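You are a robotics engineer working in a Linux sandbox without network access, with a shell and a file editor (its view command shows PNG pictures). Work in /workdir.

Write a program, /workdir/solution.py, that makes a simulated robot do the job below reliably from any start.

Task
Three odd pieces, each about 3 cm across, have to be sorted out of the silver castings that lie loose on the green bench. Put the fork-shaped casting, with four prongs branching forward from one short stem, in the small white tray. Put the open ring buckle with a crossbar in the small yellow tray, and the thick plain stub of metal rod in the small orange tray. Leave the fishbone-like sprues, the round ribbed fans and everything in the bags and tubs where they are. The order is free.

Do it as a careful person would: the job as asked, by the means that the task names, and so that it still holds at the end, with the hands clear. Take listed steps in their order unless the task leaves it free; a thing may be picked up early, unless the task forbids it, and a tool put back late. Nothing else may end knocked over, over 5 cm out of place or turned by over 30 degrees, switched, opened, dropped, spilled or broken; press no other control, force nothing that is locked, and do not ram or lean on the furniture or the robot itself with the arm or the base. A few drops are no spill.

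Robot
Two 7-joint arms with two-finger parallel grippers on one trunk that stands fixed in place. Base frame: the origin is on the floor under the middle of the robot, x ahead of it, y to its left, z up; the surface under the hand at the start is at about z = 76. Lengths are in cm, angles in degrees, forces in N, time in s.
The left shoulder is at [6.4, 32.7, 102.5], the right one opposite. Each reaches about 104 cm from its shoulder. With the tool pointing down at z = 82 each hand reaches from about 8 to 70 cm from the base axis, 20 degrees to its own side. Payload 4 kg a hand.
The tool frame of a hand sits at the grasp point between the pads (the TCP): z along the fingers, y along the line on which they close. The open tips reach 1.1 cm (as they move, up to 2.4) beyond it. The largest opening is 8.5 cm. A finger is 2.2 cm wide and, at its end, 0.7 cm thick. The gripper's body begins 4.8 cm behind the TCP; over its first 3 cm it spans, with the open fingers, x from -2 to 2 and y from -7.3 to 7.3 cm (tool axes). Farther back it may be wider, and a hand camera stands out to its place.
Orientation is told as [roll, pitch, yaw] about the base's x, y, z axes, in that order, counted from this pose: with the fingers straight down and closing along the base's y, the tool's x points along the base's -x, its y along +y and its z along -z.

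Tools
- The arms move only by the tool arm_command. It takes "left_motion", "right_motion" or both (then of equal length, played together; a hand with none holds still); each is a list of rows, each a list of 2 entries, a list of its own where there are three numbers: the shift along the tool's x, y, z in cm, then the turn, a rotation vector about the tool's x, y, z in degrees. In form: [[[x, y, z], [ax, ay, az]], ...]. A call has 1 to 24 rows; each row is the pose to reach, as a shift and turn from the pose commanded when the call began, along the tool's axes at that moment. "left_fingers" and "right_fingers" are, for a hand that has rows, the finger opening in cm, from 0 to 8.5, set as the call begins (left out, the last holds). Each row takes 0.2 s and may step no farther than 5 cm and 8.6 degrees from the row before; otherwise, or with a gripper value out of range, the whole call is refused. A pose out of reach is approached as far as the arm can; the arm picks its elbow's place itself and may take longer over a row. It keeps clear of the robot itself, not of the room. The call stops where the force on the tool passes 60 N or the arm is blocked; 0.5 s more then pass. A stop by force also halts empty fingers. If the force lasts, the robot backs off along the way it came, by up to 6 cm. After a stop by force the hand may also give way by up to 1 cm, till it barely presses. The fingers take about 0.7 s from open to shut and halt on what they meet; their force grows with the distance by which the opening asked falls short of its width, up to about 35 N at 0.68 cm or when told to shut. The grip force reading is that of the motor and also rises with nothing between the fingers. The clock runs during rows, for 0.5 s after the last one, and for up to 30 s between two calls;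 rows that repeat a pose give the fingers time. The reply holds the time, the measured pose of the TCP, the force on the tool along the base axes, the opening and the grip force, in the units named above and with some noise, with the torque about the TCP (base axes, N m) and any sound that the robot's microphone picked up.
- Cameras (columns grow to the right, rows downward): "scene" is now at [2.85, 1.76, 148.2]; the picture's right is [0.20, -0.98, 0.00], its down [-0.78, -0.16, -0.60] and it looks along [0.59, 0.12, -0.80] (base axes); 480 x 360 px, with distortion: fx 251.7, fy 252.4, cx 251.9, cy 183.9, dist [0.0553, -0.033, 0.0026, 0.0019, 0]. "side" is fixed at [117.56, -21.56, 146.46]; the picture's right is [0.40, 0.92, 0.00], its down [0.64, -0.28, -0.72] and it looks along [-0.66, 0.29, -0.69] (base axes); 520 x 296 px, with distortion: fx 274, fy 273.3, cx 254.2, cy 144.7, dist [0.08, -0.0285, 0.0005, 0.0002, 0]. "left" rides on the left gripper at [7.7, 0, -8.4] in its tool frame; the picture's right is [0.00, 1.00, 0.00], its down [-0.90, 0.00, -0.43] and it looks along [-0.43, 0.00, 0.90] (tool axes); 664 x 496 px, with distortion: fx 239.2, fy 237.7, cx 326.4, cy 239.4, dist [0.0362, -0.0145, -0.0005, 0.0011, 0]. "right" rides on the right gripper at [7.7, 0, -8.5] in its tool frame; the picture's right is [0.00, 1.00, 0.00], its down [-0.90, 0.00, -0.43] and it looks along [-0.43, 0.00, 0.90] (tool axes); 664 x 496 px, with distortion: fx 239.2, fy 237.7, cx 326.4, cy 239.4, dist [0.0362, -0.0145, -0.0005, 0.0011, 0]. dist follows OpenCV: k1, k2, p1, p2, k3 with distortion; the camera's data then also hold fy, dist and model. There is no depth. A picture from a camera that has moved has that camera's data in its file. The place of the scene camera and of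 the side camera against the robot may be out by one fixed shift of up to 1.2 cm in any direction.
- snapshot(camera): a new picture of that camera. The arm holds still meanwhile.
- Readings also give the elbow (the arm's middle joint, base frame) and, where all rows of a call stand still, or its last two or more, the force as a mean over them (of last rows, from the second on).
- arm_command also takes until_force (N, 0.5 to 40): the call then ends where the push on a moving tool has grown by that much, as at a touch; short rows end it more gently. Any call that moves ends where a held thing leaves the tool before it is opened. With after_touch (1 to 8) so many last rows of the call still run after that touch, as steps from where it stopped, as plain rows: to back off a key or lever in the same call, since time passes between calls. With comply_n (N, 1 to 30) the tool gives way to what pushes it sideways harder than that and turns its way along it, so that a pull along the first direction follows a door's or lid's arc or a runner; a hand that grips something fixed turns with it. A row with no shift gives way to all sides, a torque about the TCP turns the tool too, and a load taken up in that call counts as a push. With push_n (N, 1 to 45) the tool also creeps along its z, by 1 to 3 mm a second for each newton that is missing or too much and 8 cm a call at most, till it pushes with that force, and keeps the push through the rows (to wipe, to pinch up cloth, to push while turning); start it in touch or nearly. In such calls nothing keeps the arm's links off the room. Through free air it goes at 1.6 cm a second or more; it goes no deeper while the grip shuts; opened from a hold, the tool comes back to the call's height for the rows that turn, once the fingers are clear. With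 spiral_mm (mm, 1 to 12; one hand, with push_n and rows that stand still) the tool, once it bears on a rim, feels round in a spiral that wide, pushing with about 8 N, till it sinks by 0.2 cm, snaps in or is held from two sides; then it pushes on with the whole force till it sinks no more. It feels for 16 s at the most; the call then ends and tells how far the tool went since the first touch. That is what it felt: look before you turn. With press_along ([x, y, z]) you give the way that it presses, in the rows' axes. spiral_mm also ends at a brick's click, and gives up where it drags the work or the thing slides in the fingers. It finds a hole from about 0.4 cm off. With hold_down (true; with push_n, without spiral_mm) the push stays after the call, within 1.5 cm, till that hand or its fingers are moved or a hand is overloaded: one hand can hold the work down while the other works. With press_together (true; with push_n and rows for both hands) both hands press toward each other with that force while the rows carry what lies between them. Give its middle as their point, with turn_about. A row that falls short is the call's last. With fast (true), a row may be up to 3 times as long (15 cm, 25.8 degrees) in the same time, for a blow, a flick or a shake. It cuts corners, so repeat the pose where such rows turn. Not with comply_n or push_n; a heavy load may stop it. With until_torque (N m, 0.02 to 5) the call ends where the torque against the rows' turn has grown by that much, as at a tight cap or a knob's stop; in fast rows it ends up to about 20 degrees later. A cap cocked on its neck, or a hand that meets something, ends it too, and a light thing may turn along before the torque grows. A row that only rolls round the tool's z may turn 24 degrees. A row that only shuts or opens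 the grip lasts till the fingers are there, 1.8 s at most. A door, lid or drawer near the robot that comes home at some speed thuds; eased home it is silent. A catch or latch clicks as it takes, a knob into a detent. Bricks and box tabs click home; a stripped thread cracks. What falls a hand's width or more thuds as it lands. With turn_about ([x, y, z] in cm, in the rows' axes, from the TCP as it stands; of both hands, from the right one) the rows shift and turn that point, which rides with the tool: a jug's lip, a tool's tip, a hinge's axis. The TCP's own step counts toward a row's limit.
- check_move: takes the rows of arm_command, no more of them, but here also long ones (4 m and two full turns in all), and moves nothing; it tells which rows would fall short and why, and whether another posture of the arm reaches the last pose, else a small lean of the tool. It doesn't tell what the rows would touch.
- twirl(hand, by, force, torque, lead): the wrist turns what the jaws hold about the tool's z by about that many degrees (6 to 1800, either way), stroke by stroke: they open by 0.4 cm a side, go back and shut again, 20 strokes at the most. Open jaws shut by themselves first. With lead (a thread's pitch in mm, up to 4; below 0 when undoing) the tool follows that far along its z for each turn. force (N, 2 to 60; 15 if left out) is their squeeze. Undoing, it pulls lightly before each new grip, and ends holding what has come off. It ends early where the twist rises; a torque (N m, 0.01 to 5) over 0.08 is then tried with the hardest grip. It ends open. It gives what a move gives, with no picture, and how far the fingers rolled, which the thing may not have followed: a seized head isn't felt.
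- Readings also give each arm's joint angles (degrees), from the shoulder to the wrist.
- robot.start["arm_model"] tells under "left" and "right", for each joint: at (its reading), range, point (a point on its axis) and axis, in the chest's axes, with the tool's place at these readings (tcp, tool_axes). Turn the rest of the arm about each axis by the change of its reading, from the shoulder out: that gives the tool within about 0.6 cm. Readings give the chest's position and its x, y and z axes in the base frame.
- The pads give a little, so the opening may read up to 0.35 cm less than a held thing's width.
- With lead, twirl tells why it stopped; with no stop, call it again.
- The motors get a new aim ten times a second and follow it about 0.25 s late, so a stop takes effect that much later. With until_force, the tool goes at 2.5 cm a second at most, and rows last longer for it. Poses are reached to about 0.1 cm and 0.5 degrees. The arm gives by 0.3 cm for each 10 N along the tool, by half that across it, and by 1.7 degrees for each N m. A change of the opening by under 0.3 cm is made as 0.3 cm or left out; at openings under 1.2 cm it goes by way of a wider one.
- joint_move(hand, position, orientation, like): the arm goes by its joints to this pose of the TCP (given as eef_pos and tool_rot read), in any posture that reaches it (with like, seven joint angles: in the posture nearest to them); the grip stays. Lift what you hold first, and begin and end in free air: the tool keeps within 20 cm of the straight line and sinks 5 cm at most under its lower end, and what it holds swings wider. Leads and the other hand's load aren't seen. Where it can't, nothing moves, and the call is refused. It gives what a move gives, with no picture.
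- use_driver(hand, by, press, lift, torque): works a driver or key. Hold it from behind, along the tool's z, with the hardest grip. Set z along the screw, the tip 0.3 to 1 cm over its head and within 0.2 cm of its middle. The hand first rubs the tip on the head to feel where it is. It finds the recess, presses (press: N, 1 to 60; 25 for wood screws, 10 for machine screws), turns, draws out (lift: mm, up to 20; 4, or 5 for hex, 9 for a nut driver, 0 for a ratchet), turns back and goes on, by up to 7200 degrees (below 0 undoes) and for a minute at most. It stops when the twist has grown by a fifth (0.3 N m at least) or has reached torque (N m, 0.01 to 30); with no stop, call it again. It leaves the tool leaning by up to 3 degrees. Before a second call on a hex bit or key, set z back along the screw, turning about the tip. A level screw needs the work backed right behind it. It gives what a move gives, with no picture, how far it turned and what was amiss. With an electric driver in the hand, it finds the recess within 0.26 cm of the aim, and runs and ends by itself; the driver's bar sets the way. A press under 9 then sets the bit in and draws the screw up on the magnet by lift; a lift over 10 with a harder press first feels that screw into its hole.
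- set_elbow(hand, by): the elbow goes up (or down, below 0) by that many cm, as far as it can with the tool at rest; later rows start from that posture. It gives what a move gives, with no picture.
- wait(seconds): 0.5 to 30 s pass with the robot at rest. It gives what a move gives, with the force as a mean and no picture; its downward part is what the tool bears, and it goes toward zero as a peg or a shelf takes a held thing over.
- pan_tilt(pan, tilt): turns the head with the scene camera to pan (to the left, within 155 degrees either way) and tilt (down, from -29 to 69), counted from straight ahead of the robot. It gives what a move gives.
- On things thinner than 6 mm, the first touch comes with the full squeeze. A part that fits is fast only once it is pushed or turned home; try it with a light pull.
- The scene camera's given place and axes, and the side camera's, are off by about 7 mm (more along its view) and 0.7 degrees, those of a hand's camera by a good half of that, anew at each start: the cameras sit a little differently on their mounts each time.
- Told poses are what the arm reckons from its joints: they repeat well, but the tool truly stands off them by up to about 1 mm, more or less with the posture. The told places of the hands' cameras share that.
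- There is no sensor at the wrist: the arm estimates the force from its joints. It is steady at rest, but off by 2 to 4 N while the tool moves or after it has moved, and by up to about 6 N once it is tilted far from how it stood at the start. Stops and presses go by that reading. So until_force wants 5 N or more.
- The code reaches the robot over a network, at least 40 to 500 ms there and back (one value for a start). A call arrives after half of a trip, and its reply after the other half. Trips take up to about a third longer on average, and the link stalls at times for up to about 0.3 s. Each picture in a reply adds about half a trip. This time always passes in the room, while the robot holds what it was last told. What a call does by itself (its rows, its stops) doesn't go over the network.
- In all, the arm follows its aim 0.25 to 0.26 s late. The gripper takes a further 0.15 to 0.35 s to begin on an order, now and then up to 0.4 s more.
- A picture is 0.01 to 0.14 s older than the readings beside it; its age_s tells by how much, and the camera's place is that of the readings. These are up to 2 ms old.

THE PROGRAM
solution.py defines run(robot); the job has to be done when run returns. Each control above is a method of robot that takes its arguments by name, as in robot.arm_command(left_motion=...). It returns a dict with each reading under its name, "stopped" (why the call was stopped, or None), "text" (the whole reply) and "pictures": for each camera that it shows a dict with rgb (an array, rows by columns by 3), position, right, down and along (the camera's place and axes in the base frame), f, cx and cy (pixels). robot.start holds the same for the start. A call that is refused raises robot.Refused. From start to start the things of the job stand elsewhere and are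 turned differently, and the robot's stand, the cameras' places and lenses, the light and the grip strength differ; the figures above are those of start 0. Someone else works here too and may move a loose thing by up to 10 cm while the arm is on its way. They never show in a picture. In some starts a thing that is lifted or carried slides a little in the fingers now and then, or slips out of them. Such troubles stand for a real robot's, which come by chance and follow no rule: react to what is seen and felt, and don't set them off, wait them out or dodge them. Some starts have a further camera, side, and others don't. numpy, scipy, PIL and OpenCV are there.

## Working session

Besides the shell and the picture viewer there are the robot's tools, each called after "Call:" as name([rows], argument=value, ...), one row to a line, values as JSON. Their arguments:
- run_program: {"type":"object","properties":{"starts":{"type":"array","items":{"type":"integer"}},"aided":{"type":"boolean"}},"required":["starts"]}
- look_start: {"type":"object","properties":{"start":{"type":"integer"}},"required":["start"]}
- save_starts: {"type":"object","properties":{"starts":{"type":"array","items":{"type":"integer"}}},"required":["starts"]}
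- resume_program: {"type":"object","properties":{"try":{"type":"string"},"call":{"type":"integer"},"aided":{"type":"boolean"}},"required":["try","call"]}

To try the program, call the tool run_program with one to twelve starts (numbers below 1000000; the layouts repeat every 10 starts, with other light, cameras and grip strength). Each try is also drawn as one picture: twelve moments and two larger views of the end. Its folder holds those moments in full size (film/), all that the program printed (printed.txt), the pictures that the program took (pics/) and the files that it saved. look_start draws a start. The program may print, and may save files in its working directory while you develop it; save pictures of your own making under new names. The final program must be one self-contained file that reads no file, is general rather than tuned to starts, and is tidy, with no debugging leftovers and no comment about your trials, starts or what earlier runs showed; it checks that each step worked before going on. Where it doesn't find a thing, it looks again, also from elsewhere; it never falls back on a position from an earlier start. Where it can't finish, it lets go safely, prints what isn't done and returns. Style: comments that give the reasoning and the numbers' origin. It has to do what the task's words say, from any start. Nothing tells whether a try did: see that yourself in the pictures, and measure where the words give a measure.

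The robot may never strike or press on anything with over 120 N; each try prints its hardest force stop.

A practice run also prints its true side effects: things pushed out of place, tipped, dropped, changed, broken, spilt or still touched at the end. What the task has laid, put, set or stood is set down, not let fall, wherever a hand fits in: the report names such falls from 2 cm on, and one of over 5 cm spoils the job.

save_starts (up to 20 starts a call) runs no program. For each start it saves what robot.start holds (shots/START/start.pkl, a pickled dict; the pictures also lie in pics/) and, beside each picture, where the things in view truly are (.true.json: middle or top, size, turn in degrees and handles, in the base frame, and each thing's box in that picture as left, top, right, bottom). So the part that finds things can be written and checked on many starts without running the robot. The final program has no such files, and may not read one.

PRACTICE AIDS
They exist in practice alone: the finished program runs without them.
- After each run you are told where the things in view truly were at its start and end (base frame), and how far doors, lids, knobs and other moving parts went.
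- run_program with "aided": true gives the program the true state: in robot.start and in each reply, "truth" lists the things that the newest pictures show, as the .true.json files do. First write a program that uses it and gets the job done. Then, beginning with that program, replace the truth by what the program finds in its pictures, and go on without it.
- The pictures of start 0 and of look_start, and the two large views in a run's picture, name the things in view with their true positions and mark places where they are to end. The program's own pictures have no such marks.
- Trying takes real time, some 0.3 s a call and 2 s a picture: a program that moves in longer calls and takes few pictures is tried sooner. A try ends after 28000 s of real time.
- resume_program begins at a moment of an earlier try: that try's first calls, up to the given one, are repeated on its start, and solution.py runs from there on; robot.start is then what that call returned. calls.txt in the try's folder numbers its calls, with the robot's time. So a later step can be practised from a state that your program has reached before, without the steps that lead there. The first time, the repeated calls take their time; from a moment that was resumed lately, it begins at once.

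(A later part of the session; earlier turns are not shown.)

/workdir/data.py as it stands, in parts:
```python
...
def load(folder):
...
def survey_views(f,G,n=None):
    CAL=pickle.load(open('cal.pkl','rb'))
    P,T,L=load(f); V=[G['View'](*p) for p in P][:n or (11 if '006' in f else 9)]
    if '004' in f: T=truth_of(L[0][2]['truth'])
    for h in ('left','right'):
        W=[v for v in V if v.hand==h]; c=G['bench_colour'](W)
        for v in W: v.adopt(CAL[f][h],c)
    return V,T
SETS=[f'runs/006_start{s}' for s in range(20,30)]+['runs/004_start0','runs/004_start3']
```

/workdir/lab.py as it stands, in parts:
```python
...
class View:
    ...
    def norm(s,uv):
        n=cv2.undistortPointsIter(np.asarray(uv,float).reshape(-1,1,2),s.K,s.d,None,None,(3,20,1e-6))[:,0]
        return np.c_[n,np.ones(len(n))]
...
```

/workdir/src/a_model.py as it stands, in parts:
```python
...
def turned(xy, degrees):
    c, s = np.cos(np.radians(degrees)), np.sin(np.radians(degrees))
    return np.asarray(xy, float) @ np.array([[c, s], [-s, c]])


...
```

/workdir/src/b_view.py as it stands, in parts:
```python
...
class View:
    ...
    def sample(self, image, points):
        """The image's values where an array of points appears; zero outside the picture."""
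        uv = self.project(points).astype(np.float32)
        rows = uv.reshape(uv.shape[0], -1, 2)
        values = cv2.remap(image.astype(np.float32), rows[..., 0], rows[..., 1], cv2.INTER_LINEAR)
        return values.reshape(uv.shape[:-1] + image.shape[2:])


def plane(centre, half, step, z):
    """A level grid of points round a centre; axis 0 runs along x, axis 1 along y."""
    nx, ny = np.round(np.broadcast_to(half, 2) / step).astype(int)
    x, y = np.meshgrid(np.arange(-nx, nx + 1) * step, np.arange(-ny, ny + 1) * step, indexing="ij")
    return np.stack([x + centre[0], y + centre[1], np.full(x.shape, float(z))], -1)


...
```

View /workdir/view/a.png

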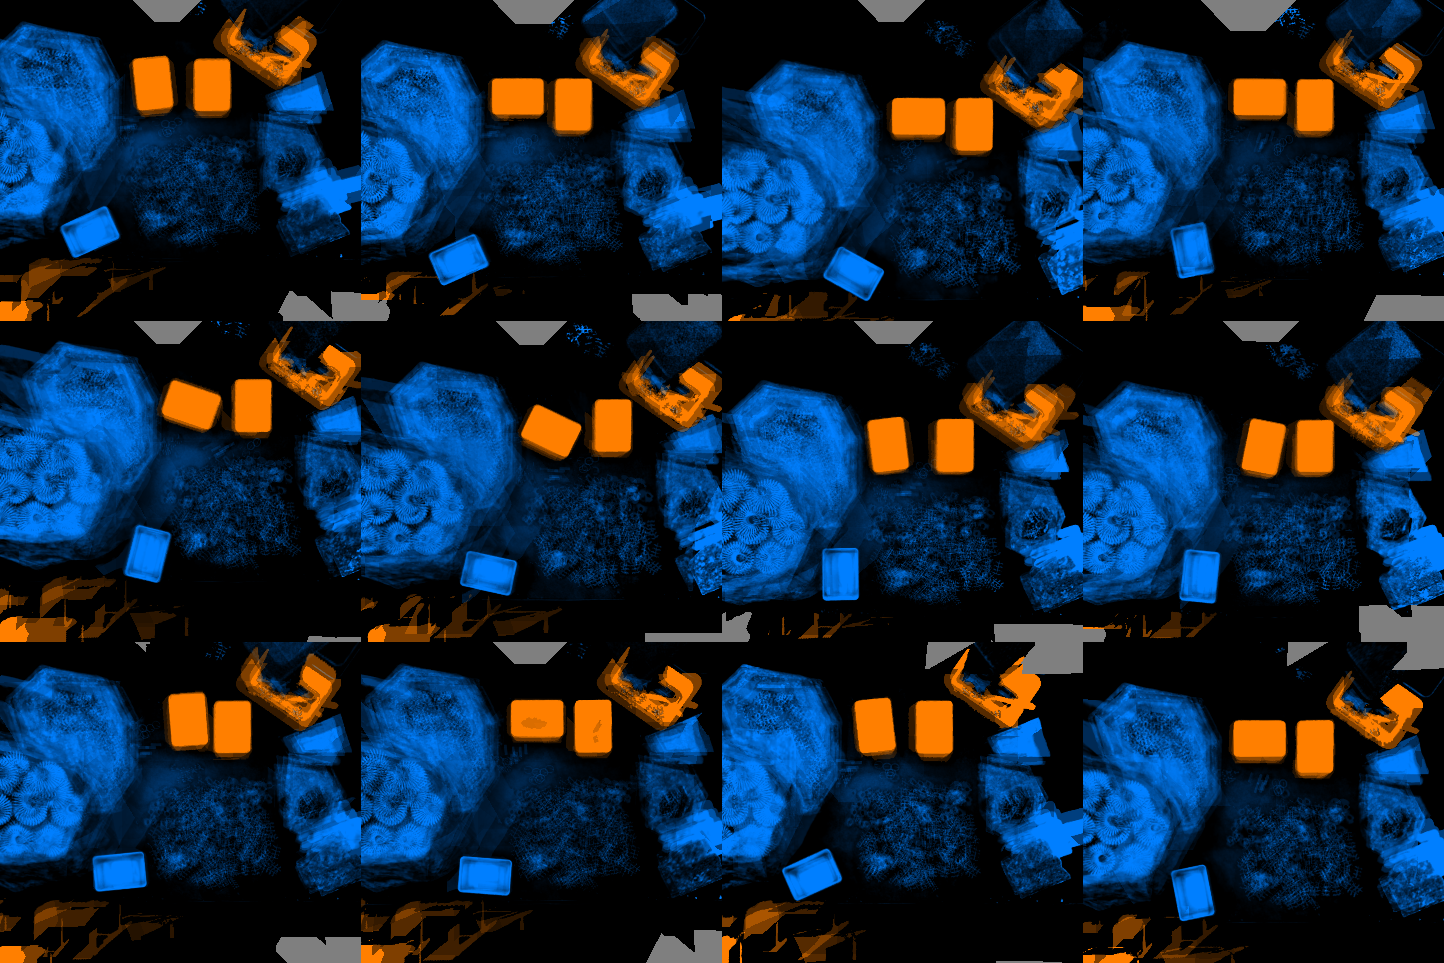

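```bash
cd /workdir; cat > src/c_find.py <<'E'
# ---------------------------------------------------------------- the trays

TRAY_HALF, RIM, TRAY_FLOOR = np.array([6.5, 4.5]), 3.2, 0.2     # measured on the trays


def outside_tray(points, tray):
    """Level distance outside the rim of a tray (x, y, yaw); negative inside."""
    return (np.abs(turned(points[..., :2] - tray[:2], -tray[2])) - TRAY_HALF).max(axis=-1)


def tray_likeness(view, colour):
    """How much each pixel looks like a white tray, or else like a yellow or orange one.
    Red may be saturated in the picture, so green and blue decide."""
    red, green, blue = view.tone.transpose(2, 0, 1)
    if colour == "white":       # 0.5 brighter than the bench and without tint
        return np.clip((np.minimum(green, blue) - 0.15) / 0.25, 0, 1) * np.clip(3 - np.abs(blue - green) / 0.07, 0, 1)
    return (green - blue > 0.25) & (red > 0.3)


def find_tray(views, colour, centre, half, taken=()):
    """The best fit (score, tray) of a tray's outline to its colour at the height of the rim.
    A tray scores over 0.6; bags, gloves and tubs stay under 0.5."""
    grid = plane(centre, np.add(half, 8), 0.25, BENCH + RIM)
    seen = np.array([view.sample(view.clear, grid) > 0.99 for view in views])
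    likeness = np.array([view.sample(tray_likeness(view, colour), grid) for view in views])
    shown = np.where(seen.any(axis=0), (likeness * seen).sum(0) / np.maximum(seen.sum(0), 1), 0.5)
    for other in taken:
        shown[outside_tray(grid, other) < 0.3] = 0
    around, yaws, scores = plane((0, 0), 10, 0.25, 0), np.arange(0, 180, 3), []
    for yaw in yaws:
        edge = outside_tray(around, np.array([0, 0, yaw]))
        inside, lip, band = edge < 0, (edge < 0) & (edge > -0.8), (edge > 0) & (edge < 1.0)
        kernel = (inside / inside.sum() + lip / lip.sum()) / 2 - band / band.sum()
        scores.append(cv2.filter2D(shown.astype(np.float32), -1, kernel, borderType=cv2.BORDER_CONSTANT))
    k, i, j = np.unravel_index(np.argmax(scores), np.shape(scores))
    return scores[k][i, j], np.r_[grid[i, j, :2], yaws[k]]


def find_trays(views):
    """The trays that the views show, by colour.  Of the two warm ones the redder is orange."""
    def redness(tray):
        grid = plane(tray, 3, 0.5, BENCH + RIM)
        return np.median(np.concatenate([v.sample(v.tone, grid)[v.sample(v.clear, grid) > 0.99] @ [1, -1, 0] for v in views]))

    trays = {}
    score, white = find_tray(views, "white", AREA_MIDDLE, AREA_HALF)
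    if score > 0.5:
        trays["white"] = white
    _, first = find_tray(views, "warm", AREA_MIDDLE, AREA_HALF)
    score, second = find_tray(views, "warm", AREA_MIDDLE, AREA_HALF, [first])
    if score > 0.5:
        trays["yellow"], trays["orange"] = sorted([first, second], key=redness)
    return trays


# ---------------------------------------------------------------- the pieces

@dataclass(frozen=True)
class Grip:
    """A way to pinch a piece, in the piece's own axes (x is its long axis)."""
    turn: float         # direction in which the fingers close
    width: float        # of the piece between the pads
    span: float         # that the open fingers have to clear
    along: float        # where on the long axis the pads meet it
    cost: float         # how unwilling we are to use it with upright fingers
    per_pitch: float    # and the more so for each degree of pitch


@dataclass(frozen=True)
class Kind:
    """One of the wanted pieces."""
    name: str
    tray: str
    top: float          # height of what is seen of it
    strokes: tuple      # its drawing from above: lines as (points, width)
    grips: tuple


def mirrored(*strokes):
    return strokes + tuple((tuple((x, -y) for x, y in points), width) for points, width in strokes)


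# The sizes are measured in close pictures and between the fingers.
STUB = Kind("rod stub", "orange", 0.65,
            tuple((((-1.4, y), (1.4, y)), 0.12) for y in np.linspace(-0.34, 0.34, 10)),
            (Grip(90, 0.9, 0.9, 0, 0, 0.03), Grip(0, 3.0, 3.0, 0, 1.0, 0.06)))
RING = Kind("ring buckle", "yellow", 0.2,
            ((tuple((1.09 * np.cos(a), 0.95 * np.sin(a)) for a in np.linspace(0, 2 * np.pi, 25)), 0.22),
             (((-1.1, 0), (0, 0.13), (1.1, 0)), 0.14)),
            (Grip(0, 2.4, 2.4, 0, 0, 0.1), Grip(90, 1.75, 2.0, 0, 1.5, 0.1)))
FORK = Kind("fork", "white", 0.2,
            ((((1.25, 0), (0.3, 0)), 0.22),) + mirrored(
                (((0.35, 0), (0.2, 0.35), (-0.1, 0.58), (-0.63, 0.76)), 0.12), (((-0.63, 0.76),) * 2, 0.34),
                (((0.3, 0), (-0.2, 0.19), (-1.05, 0.27)), 0.12), (((-1.05, 0.27),) * 2, 0.34)),
            (Grip(0, 2.6, 2.6, 0.05, 0, 0.1), Grip(90, 1.9, 1.9, -0.6, 0.5, 0.15)))
KINDS = (STUB, RING, FORK)
MARGIN = 1.8            # half the side of a pattern: the piece with some bare ground


@functools.lru_cache(None)
def pattern(kind, yaw, step):
    """A piece as it shows in a top view with pixels of that step."""
    half, fine = round(MARGIN / step), 5
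    image = np.zeros(((2 * half + 1) * fine,) * 2, np.uint8)
    for points, width in kind.strokes:
        pixels = (turned(points, yaw)[:, ::-1] / step + half + 0.5) * fine - 0.5
        cv2.polylines(image, [np.round(pixels * 16).astype(np.int32)], False, 255, round(width / step * fine), shift=4)
    small = cv2.resize(image.astype(np.float32), (2 * half + 1,) * 2, interpolation=cv2.INTER_AREA)
    return cv2.GaussianBlur(small, (0, 0), 0.06 / step)


def peaks(view, kind, centre, half, step, yaws, count):
    """The places (score, x, y, yaw) where a top view is most like the piece."""
    grid = plane(centre, np.add(half, MARGIN), step, BENCH + kind.top)
    # The weakest channel is high on silver and low on green, yellow and orange.
    silver, clear = view.sample(view.rgb.min(axis=2), grid), view.sample(view.clear, grid) > 0.99
    if clear.sum() * step ** 2 < 4:
        return []
    silver[~clear] = np.percentile(silver[clear], 30)
    scores = np.array([cv2.matchTemplate(silver, pattern(kind, int(yaw) % 360, step), cv2.TM_CCOEFF_NORMED)
                       for yaw in yaws])
    border = round(MARGIN / step)
    places, best, found = grid[border:-border, border:-border, :2], scores.max(axis=0), []
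    best[~clear[border:-border, border:-border]] = 0
    for _ in range(count):
        i, j = np.unravel_index(best.argmax(), best.shape)
        found.append((best[i, j], *places[i, j], yaws[scores[:, i, j].argmax()]))
        best[np.abs(places - places[i, j]).max(axis=-1) < 2] = 0
    return found


def sightings(view, kind, centre, half, trays):
    """Where the view shows the piece, as (score, x, y, yaw), the best first."""
    found = []
    for score, x, y, yaw in peaks(view, kind, centre, half, 0.15, range(0, 360, 15), 4):
        if score > 0.5:
            for score, x, y, yaw in peaks(view, kind, (x, y), 0.24, 0.04, range(yaw - 12, yaw + 13, 2), 1):
                ground = plane((x, y), MARGIN, 0.04, BENCH + kind.top)[pattern(kind, yaw % 360, 0.04) < 0.1]
                ground = ground[view.sample(view.clear, ground) > 0.99]
                bare = view.sample(view.bare, ground).mean() if len(ground) else 0
                found.append((score, x, y, yaw, bare))
    return sorted(found, reverse=True)
E
cat > t13.py <<'E'
import time,pickle
for f in('a_model','b_view','c_find'): exec(open(f'src/{f}.py').read())
from data import *
np.set_printoptions(suppress=True,linewidth=220,precision=2)
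K={'stub':STUB,'ring':RING,'fork':FORK}; R={}
for f in SETS:
    V,T=survey_views(f,globals()); t=time.time()
    tr=find_trays(V); o=[f'{max(np.linalg.norm(tr[k][:2]-T[k][:2]) for k in ("white","yellow","orange")):.2f}']
    for n,k in K.items():
        S=np.array([(*s,i) for i,v in enumerate(V) for s in sightings(v,k,AREA_MIDDLE,AREA_HALF,tr)]); R[f,n]=S
        good=np.linalg.norm(S[:,1:3]-T[n][:2],axis=1)<1; bad=S[~good]; bb=bad[bad[:,4]>.5]
        o.append(f'| {n} n{good.sum()} {np.sort(S[good,0])[[-1,-3,0]]} bare{np.median(S[good,4]):.2f} X{bad[bad[:,0].argmax()][[0,4]]} Xb{bb[bb[:,0].argmax()][:3] if len(bb) else ""}')
    print(f[9:],round(time.time()-t,1),*o)
E
python3 t13.py
```

```text
start20 23.7 0.14 | stub n10 [0.99 0.98 0.91] bare0.97 X[0.85 0.85] Xb[ 0.85 60.24  8.48] | ring n9 [0.95 0.92 0.67] bare0.94 X[0.58 0.51] Xb[ 0.58 62.04 12.56] | fork n9 [0.93 0.91 0.71] bare0.98 X[0.64 0.67] Xb[ 0.64 65.87 11.18]
start21 24.1 0.35 | stub n10 [0.98 0.98 0.94] bare0.98 X[0.84 0.  ] Xb[  0.81  99.24 -42.83] | ring n9 [0.97 0.95 0.79] bare0.96 X[0.59 0.47] Xb[ 0.55 57.2  11.74] | fork n10 [0.91 0.87 0.75] bare0.98 X[0.67 0.  ] Xb[ 0.65 57.69 12.6 ]
start22 24.9 0.16 | stub n10 [0.99 0.98 0.88] bare0.99 X[0.88 0.39] Xb[ 0.85 30.24 -9.68] | ring n9 [0.96 0.94 0.74] bare0.95 X[0.57 0.45] Xb[ 0.55 50.79 -2.06] | fork n8 [0.92 0.91 0.68] bare0.99 X[0.67 0.31] Xb[  0.67  71.79 -33.9 ]
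start23 22.3 0.28 | stub n9 [0.98 0.98 0.94] bare0.99 X[0.82 0.  ] Xb[ 0.77 72.24  9.11] | ring n8 [0.96 0.94 0.83] bare0.98 X[0.59 0.54] Xb[ 0.59 57.09  6.71] | fork n9 [0.91 0.89 0.72] bare1.00 X[0.64 0.7 ] Xb[  0.64  64.7  -20.55]
start24 20.3 0.25 | stub n8 [0.98 0.97 0.96] bare1.00 X[0.88 0.92] Xb[  0.88 101.56 -20.97] | ring n8 [0.94 0.93 0.7 ] bare0.96 X[0.58 0.55] Xb[ 0.58 60.76 -2.14] | fork n7 [0.93 0.9  0.75] bare1.00 X[0.67 0.96] Xb[  0.67  81.73 -33.86]
start25 24.8 0.05 | stub n9 [0.98 0.98 0.93] bare0.99 X[0.85 0.  ] Xb[ 0.8  83.68 -8.4 ] | ring n9 [0.96 0.94 0.65] bare0.94 X[0.59 0.39] Xb[ 0.58 55.81 -2.1 ] | fork n9 [0.95 0.91 0.78] bare0.99 X[0.67 0.88] Xb[ 0.67 55.81 -1.61]
start26 21.9 0.25 | stub n8 [0.98 0.97 0.96] bare0.99 X[0.8  0.62] Xb[ 0.8  40.01 12.22] | ring n9 [0.95 0.94 0.7 ] bare0.95 X[0.59 0.47] Xb[ 0.56 56.49  5.36] | fork n9 [0.94 0.93 0.83] bare0.99 X[0.64 0.  ] Xb[  0.63  69.16 -30.83]
start27 20.0 0.25 | stub n8 [0.98 0.97 0.97] bare0.97 X[0.9  0.97] Xb[  0.9   30.16 -11.02] | ring n9 [0.97 0.94 0.54] bare0.95 X[0.57 0.52] Xb[ 0.57 52.02  7.54] | fork n7 [0.92 0.89 0.8 ] bare0.98 X[0.66 0.89] Xb[  0.66  71.49 -28.6 ]
start28 21.4 0.18 | stub n6 [0.98 0.97 0.97] bare0.99 X[0.86 0.49] Xb[  0.85 101.56 -15.08] | ring n7 [0.94 0.93 0.68] bare0.96 X[0.58 0.52] Xb[ 0.58 61.93  6.45] | fork n8 [0.93 0.9  0.84] bare0.99 X[0.7  0.93] Xb[  0.7   50.19 -34.31]
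start29 21.7 0.21 | stub n7 [0.98 0.97 0.77] bare0.99 X[0.85 0.82] Xb[  0.85 101.75 -14.97] | ring n9 [0.94 0.89 0.61] bare0.97 X[0.59 0.51] Xb[ 0.59 61.93  6.83] | fork n7 [0.95 0.77 0.67] bare1.00 X[0.62 1.  ] Xb[ 0.62 99.69  8.36]
start0 21.4 0.25 | stub n8 [0.98 0.98 0.77] bare0.98 X[0.88 0.94] Xb[ 0.88 45.76 16.46] | ring n8 [0.95 0.94 0.84] bare0.96 X[0.57 0.42] Xb[ 0.57 60.76  7.84] | fork n6 [0.93 0.92 0.83] bare0.99 X[0.65 0.79] Xb[  0.65  56.71 -22.91]
start3 18.5 0.21 | stub n7 [0.98 0.98 0.95] bare0.99 X[0.8 0. ] Xb[  0.78  77.26 -20.63] | ring n8 [0.95 0.94 0.77] bare0.96 X[0.56 0.43] Xb[ 0.55 55.89  2.78] | fork n6 [0.92 0.89 0.64] bare0.99 X[0.65 0.02] Xb[ 0.61 94.63  8.4 ]
```

```bash
cd /workdir; python3 - <<'E'
import pickle,numpy as np
for s in (0,3):
    L=pickle.load(open(f'runs/004_start{s}/log.pkl','rb'))
    prev=None
    for i,(n,kw,r,t) in enumerate(L):
        if n=='arm_command' and i>16:
            if 'until_force' in kw or (prev and 'until_force' in prev[0]):
                rows=kw['left_motion']; p=np.array(r['left_eef_pos'])-prev[1]['left_eef_pos']
                print(s,i,'rows',len(rows),'cmd',np.round(rows[-1][0],2),'moved',p.round(2),'F',prev[1]['left_force'],'->',r['left_force'],'dt',round(r['time_s']-prev[1]['time_s'],1),'real',round(t),(r['stopped'] or '')[:90])
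        if n=='arm_command': prev=(kw,r)
E
grep 'tip height' runs/004_start0/printed.txt runs/004_start3/printed.txt
```

```text
0 21 rows 13 cmd [-0.03 -0.09  0.97] moved [ 0.12 -0.06 -0.52] F [-1.9, 1.8, 0.6] -> [-4.1, 2.9, 4.8] dt 3.3 real 49 
0 22 rows 1 cmd [ 0.02  0.   -0.12] moved [0. 0. 0.] F [-4.1, 2.9, 4.8] -> [-3.6, 2.8, 3.9] dt 0.8 real 2 
0 31 rows 13 cmd [-0.61  0.    1.04] moved [ 0.01 -0.06 -0.64] F [-2.8, 2.3, -2.4] -> [-3.6, 1.9, -0.6] dt 3.5 real 8 stopped in row 13 (left hand): the force on the tool changed by as much as was asked; the 
0 32 rows 4 cmd [ 0.05 -0.   -0.09] moved [-0.02 -0.01  0.08] F [-3.6, 1.9, -0.6] -> [-2.8, 2.0, -1.8] dt 1.4 real 4 
0 41 rows 12 cmd [0.05 0.01 0.91] moved [ 0.09  0.02 -0.51] F [-0.7, 0.6, 0.1] -> [-0.1, 1.3, 1.2] dt 3.2 real 4 stopped in row 12 (left hand): the force on the tool changed by as much as was asked; the 
0 42 rows 1 cmd [ 0.02 -0.   -0.12] moved [ 0.   -0.01  0.09] F [-0.1, 1.3, 1.2] -> [-0.3, 1.2, 0.6] dt 0.8 real 2 
0 51 rows 12 cmd [-0.39  0.    1.11] moved [ 0.06  0.   -0.94] F [-1.7, 1.3, -1.5] -> [-3.3, 1.3, 1.0] dt 3.1 real 8 
0 52 rows 4 cmd [ 0.03  0.   -0.09] moved [-0.06  0.01 -0.12] F [-3.3, 1.3, 1.0] -> [-2.8, 1.7, -0.6] dt 1.4 real 3 
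0 61 rows 14 cmd [0.01 0.01 1.08] moved [ 0.03 -0.02 -0.56] F [-2.5, 1.4, -0.7] -> [-2.4, 0.9, 1.8] dt 3.4 real 162 stopped in row 14 (left hand): the force on the tool changed by as much as was asked; the 
0 62 rows 1 cmd [-0.   -0.   -0.12] moved [0.01 0.01 0.07] F [-2.4, 0.9, 1.8] -> [-2.3, 0.7, 0.9] dt 0.8 real 36 
0 73 rows 13 cmd [0.02 0.06 1.23] moved [ 0.06 -0.09 -1.05] F [-0.1, 1.4, -0.6] -> [0.0, 2.5, 4.1] dt 3.2 real 124 
0 74 rows 4 cmd [ 0.  -0.  -0.1] moved [0.02 0.02 0.04] F [0.0, 2.5, 4.1] -> [2.3, 1.0, 2.3] dt 1.5 real 51 
3 21 rows 15 cmd [0.06 0.05 1.14] moved [ 0.11 -0.04 -0.69] F [0.2, -1.7, 0.8] -> [-0.2, -0.4, 1.6] dt 3.9 real 5 stopped in row 15 (left hand): the force on the tool changed by as much as was asked; the 
3 22 rows 1 cmd [ 0.01 -0.   -0.12] moved [-0.01 -0.03  0.09] F [-0.2, -0.4, 1.6] -> [-0.3, -0.5, -0.2] dt 1.0 real 2 
3 31 rows 13 cmd [-0.64 -0.    1.11] moved [-0.04  0.06 -1.15] F [-0.4, 0.6, 2.3] -> [-0.5, 1.5, 4.9] dt 4.2 real 6 
3 32 rows 4 cmd [ 0.05  0.   -0.09] moved [-0.04 -0.14  0.04] F [-0.5, 1.5, 4.9] -> [-0.8, -0.1, 4.4] dt 2.7 real 5 
3 41 rows 14 cmd [0.04 0.   1.1 ] moved [ 0.23  0.05 -0.67] F [-0.4, -1.3, 0.2] -> [-0.6, -0.4, 4.4] dt 3.6 real 5 
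3 42 rows 1 cmd [ 0.02  0.   -0.12] moved [0. 0. 0.] F [-0.6, -0.4, 4.4] -> [-0.5, -0.5, 3.4] dt 1.0 real 2 
3 51 rows 12 cmd [-0.33  0.03  1.11] moved [ 0.04  0.03 -0.99] F [0.7, 0.6, 1.4] -> [-0.3, 2.0, 4.8] dt 3.2 real 7 
3 52 rows 4 cmd [ 0.03 -0.   -0.1 ] moved [-0.01 -0.05  0.03] F [-0.3, 2.0, 4.8] -> [-0.1, 1.3, 4.2] dt 1.6 real 3 
3 61 rows 14 cmd [-0.05  0.01  1.06] moved [ 0.01  0.08 -0.68] F [1.4, -1.4, 1.0] -> [0.8, -1.6, 1.6] dt 3.9 real 83 stopped in row 14 (left hand): the force on the tool changed by as much as was asked; the 
3 62 rows 1 cmd [ 0.    0.   -0.12] moved [0.01 0.03 0.12] F [0.8, -1.6, 1.6] -> [1.1, -1.0, 1.1] dt 1.0 real 13 
3 73 rows 12 cmd [0.   0.06 1.14] moved [-0.07 -0.12 -0.95] F [1.0, -1.9, 0.8] -> [0.7, -1.5, 3.4] dt 3.2 real 103 
3 74 rows 4 cmd [-0.  -0.  -0.1] moved [-0.01 -0.01  0.05] F [0.7, -1.5, 3.4] -> [1.0, -1.8, 1.9] dt 1.6 real 57 
runs/004_start0/printed.txt:tip height -0.042537183608160944
runs/004_start0/printed.txt:tip height 0.5644716703056645
runs/004_start0/printed.txt:tip height -0.038210341005211035
runs/004_start0/printed.txt:tip height 0.23406049406662532
runs/004_start0/printed.txt:tip height 0.07773812641480049
runs/004_start0/printed.txt:tip height 0.18257026186813619
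runs/004_start3/printed.txt:tip height -0.04822440291312091
runs/004_start3/printed.txt:tip height 0.12876028265951334
runs/004_start3/printed.txt:tip height -0.02427686318375777
runs/004_start3/printed.txt:tip height 0.1653056149877159
runs/004_start3/printed.txt:tip height -0.0610966906441206
runs/004_start3/printed.txt:tip height 0.1925702618681271
```

```bash
cd /workdir && ls -la && ls src runs && cat src/a_model.py
```

```text
total 156
drwxr-xr-x  8 agent agent  4096 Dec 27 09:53 .
drwxr-xr-x 22 root  root   4096 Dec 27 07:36 ..
-rw-r--r--  1 agent agent  2327 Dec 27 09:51 cal.pkl
-rw-r--r--  1 agent agent  1303 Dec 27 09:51 data.py
-rw-r--r--  1 agent agent  4976 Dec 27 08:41 exp1.py
-rw-r--r--  1 agent agent  4578 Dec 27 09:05 exp2.py
-rw-r--r--  1 agent agent  3223 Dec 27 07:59 lab.py
-rw-r--r--  1 agent agent   690 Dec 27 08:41 logwrap.py
-rw-r--r--  1 agent agent 31227 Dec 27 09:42 obs.pkl
drwxr-xr-x  2 agent agent  4096 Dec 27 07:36 pics
-rw-r--r--  1 agent agent  2327 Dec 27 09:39 ref.pkl
drwxr-xr-x 21 agent agent  4096 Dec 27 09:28 runs
drwxr-xr-x 22 agent agent  4096 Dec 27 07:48 shots
-rw-r--r--  1 agent agent  3306 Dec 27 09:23 solution.py
drwxr-xr-x  2 agent agent  4096 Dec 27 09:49 src
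drwxr-xr-x  3 agent agent  4096 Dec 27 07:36 start0
-rw-r--r--  1 agent agent   540 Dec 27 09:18 t1.py
-rw-r--r--  1 agent agent  1059 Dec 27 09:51 t10.py
-rw-r--r--  1 agent agent   278 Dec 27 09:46 t11.py
-rw-r--r--  1 agent agent   823 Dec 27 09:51 t12.py
-rw-r--r--  1 agent agent   850 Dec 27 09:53 t13.py
-rw-r--r--  1 agent agent   358 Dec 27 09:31 t2.py
-rw-r--r--  1 agent agent   464 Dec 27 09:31 t3.py
-rw-r--r--  1 agent agent  3046 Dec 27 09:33 t4.py
-rw-r--r--  1 agent agent  1089 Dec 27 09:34 t5.py
-rw-r--r--  1 agent agent   875 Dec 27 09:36 t6.py
-rw-r--r--  1 agent agent  1410 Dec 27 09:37 t7.py
-rw-r--r--  1 agent agent  2381 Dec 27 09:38 t8.py
-rw-r--r--  1 agent agent   821 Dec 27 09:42 t9.py
drwxr-xr-x  2 agent agent  4096 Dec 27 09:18 view
runs:
002_start0
003_start0
003_start8
004_start0
004_start3
005_start1
005_start11
005_start14
005_start4
006_start20
006_start21
006_start22
006_start23
006_start24
006_start25
006_start26
006_start27
006_start28
006_start29

src:
a_model.py
b_view.py
c_find.py
"""Sort three odd castings into three trays.

The hand cameras survey the bench and are calibrated from their own pictures.
The pieces are found by their shapes, the trays by colour and outline, and the
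free space by where bare bench shows through.  Each piece is then pinched at the
fingertips, carried low over bare bench, set down in its tray and looked at again.

Units: cm, degrees, N.  A hand's pose is (x, y, z, heading, pitch): heading is the
azimuth of its camera's side, pitch the lean of the fingers toward the heading.
"""
import functools
import itertools
from dataclasses import dataclass

import cv2
import numpy as np
from scipy import ndimage, optimize
from scipy.spatial import distance
from scipy.spatial.transform import Rotation

# ---------------------------------------------------------------- the robot

BENCH = 76.0                                # height of the bench top, as told
HANDS = ("left", "right")
AREA_MIDDLE, AREA_HALF = (65.0, 0.0), (40.0, 45.0)   # the part of the bench that the hands reach
SHOULDER = {"left": np.array([6.0, 33.0, 102.5]), "right": np.array([6.0, -33.0, 102.5])}
WRIST = 31.0                                # wrist centre behind the TCP (arm model)
REACH = 71.5                                # shoulder to wrist, 2 cm short of a straight arm
TOOL_AT_ZERO = np.diag([-1.0, 1.0, -1.0])   # tool axes at roll = pitch = yaw = 0
PAD = 1.1                                   # half the width of a finger
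OPEN = 8.5


def tool_axes(pose):
    """Tool axes (as columns) of one pose or of an array of poses."""
    pose = np.asarray(pose, float)
    angles = pose[..., 3:5].reshape(-1, 2) * [1, -1]
    axes = Rotation.from_euler("ZY", angles, degrees=True).as_matrix() * [1, -1, -1]
    return axes.reshape(pose.shape[:-1] + (3, 3))


def tool_frame(readings, hand):
    """The measured place and axes of a hand."""
    turn = Rotation.from_euler("xyz", readings[hand + "_tool_rot"], degrees=True)
    return np.array(readings[hand + "_eef_pos"], float), turn.as_matrix() @ TOOL_AT_ZERO


def in_base(pose, points):
    """Points given in the tool frame, in the base frame, for one pose or many."""
    pose = np.asarray(pose, float)
    return points @ np.swapaxes(tool_axes(pose), -1, -2) + pose[..., None, :3]


def turned(xy, degrees):
    c, s = np.cos(np.radians(degrees)), np.sin(np.radians(degrees))
    return np.asarray(xy, float) @ np.array([[c, s], [-s, c]])


def wrapped(degrees, period=360):
    return (degrees + period / 2) % period - period / 2


def fingertip(opening):
    """How far the tips reach beyond the TCP.  They swing on 5.75 cm links, which
    gives the told 1.1 cm when open and 2.4 cm when shut."""
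    return np.sqrt(5.75 ** 2 - (opening / 2 - 0.57) ** 2) - 3.3


def gripper_boxes(opening):
    """The hand as boxes (low corner, high corner) in the tool frame; the pads come first."""
    tip, half = fingertip(opening), opening / 2
    left = [((-PAD, half, tip - 3.8), (PAD, half + 0.75, tip)),
            ((-PAD, half + 0.7, tip - 5.5), (PAD, half + 1.4, tip - 1.6)),
            ((-1.4, half, -5.5), (1.4, half + 3.2, tip - 3.9)),
            ((-2.0, 0.0, -7.8), (2.0, 7.3, -4.8))]
    boxes = []
    for low, high in left:
        boxes += [(low, high), ((low[0], -high[1], low[2]), (high[0], -low[1], high[2]))]
    boxes += [((-4.2, -4.2, -14.0), (4.2, 4.2, -7.8)),       # body
              ((4.0, -2.5, -12.0), (10.3, 2.5, -7.3))]       # camera
    return np.array(boxes)


def box_points(low, high, spacing):
    """Points on the faces of a box."""
    counts = [int(np.ceil((b - a) / spacing)) + 1 for a, b in zip(low, high)]
    points = np.array(list(itertools.product(*map(np.linspace, low, high, counts))))
    return points[(np.isclose(points, low) | np.isclose(points, high)).any(axis=1)]
```

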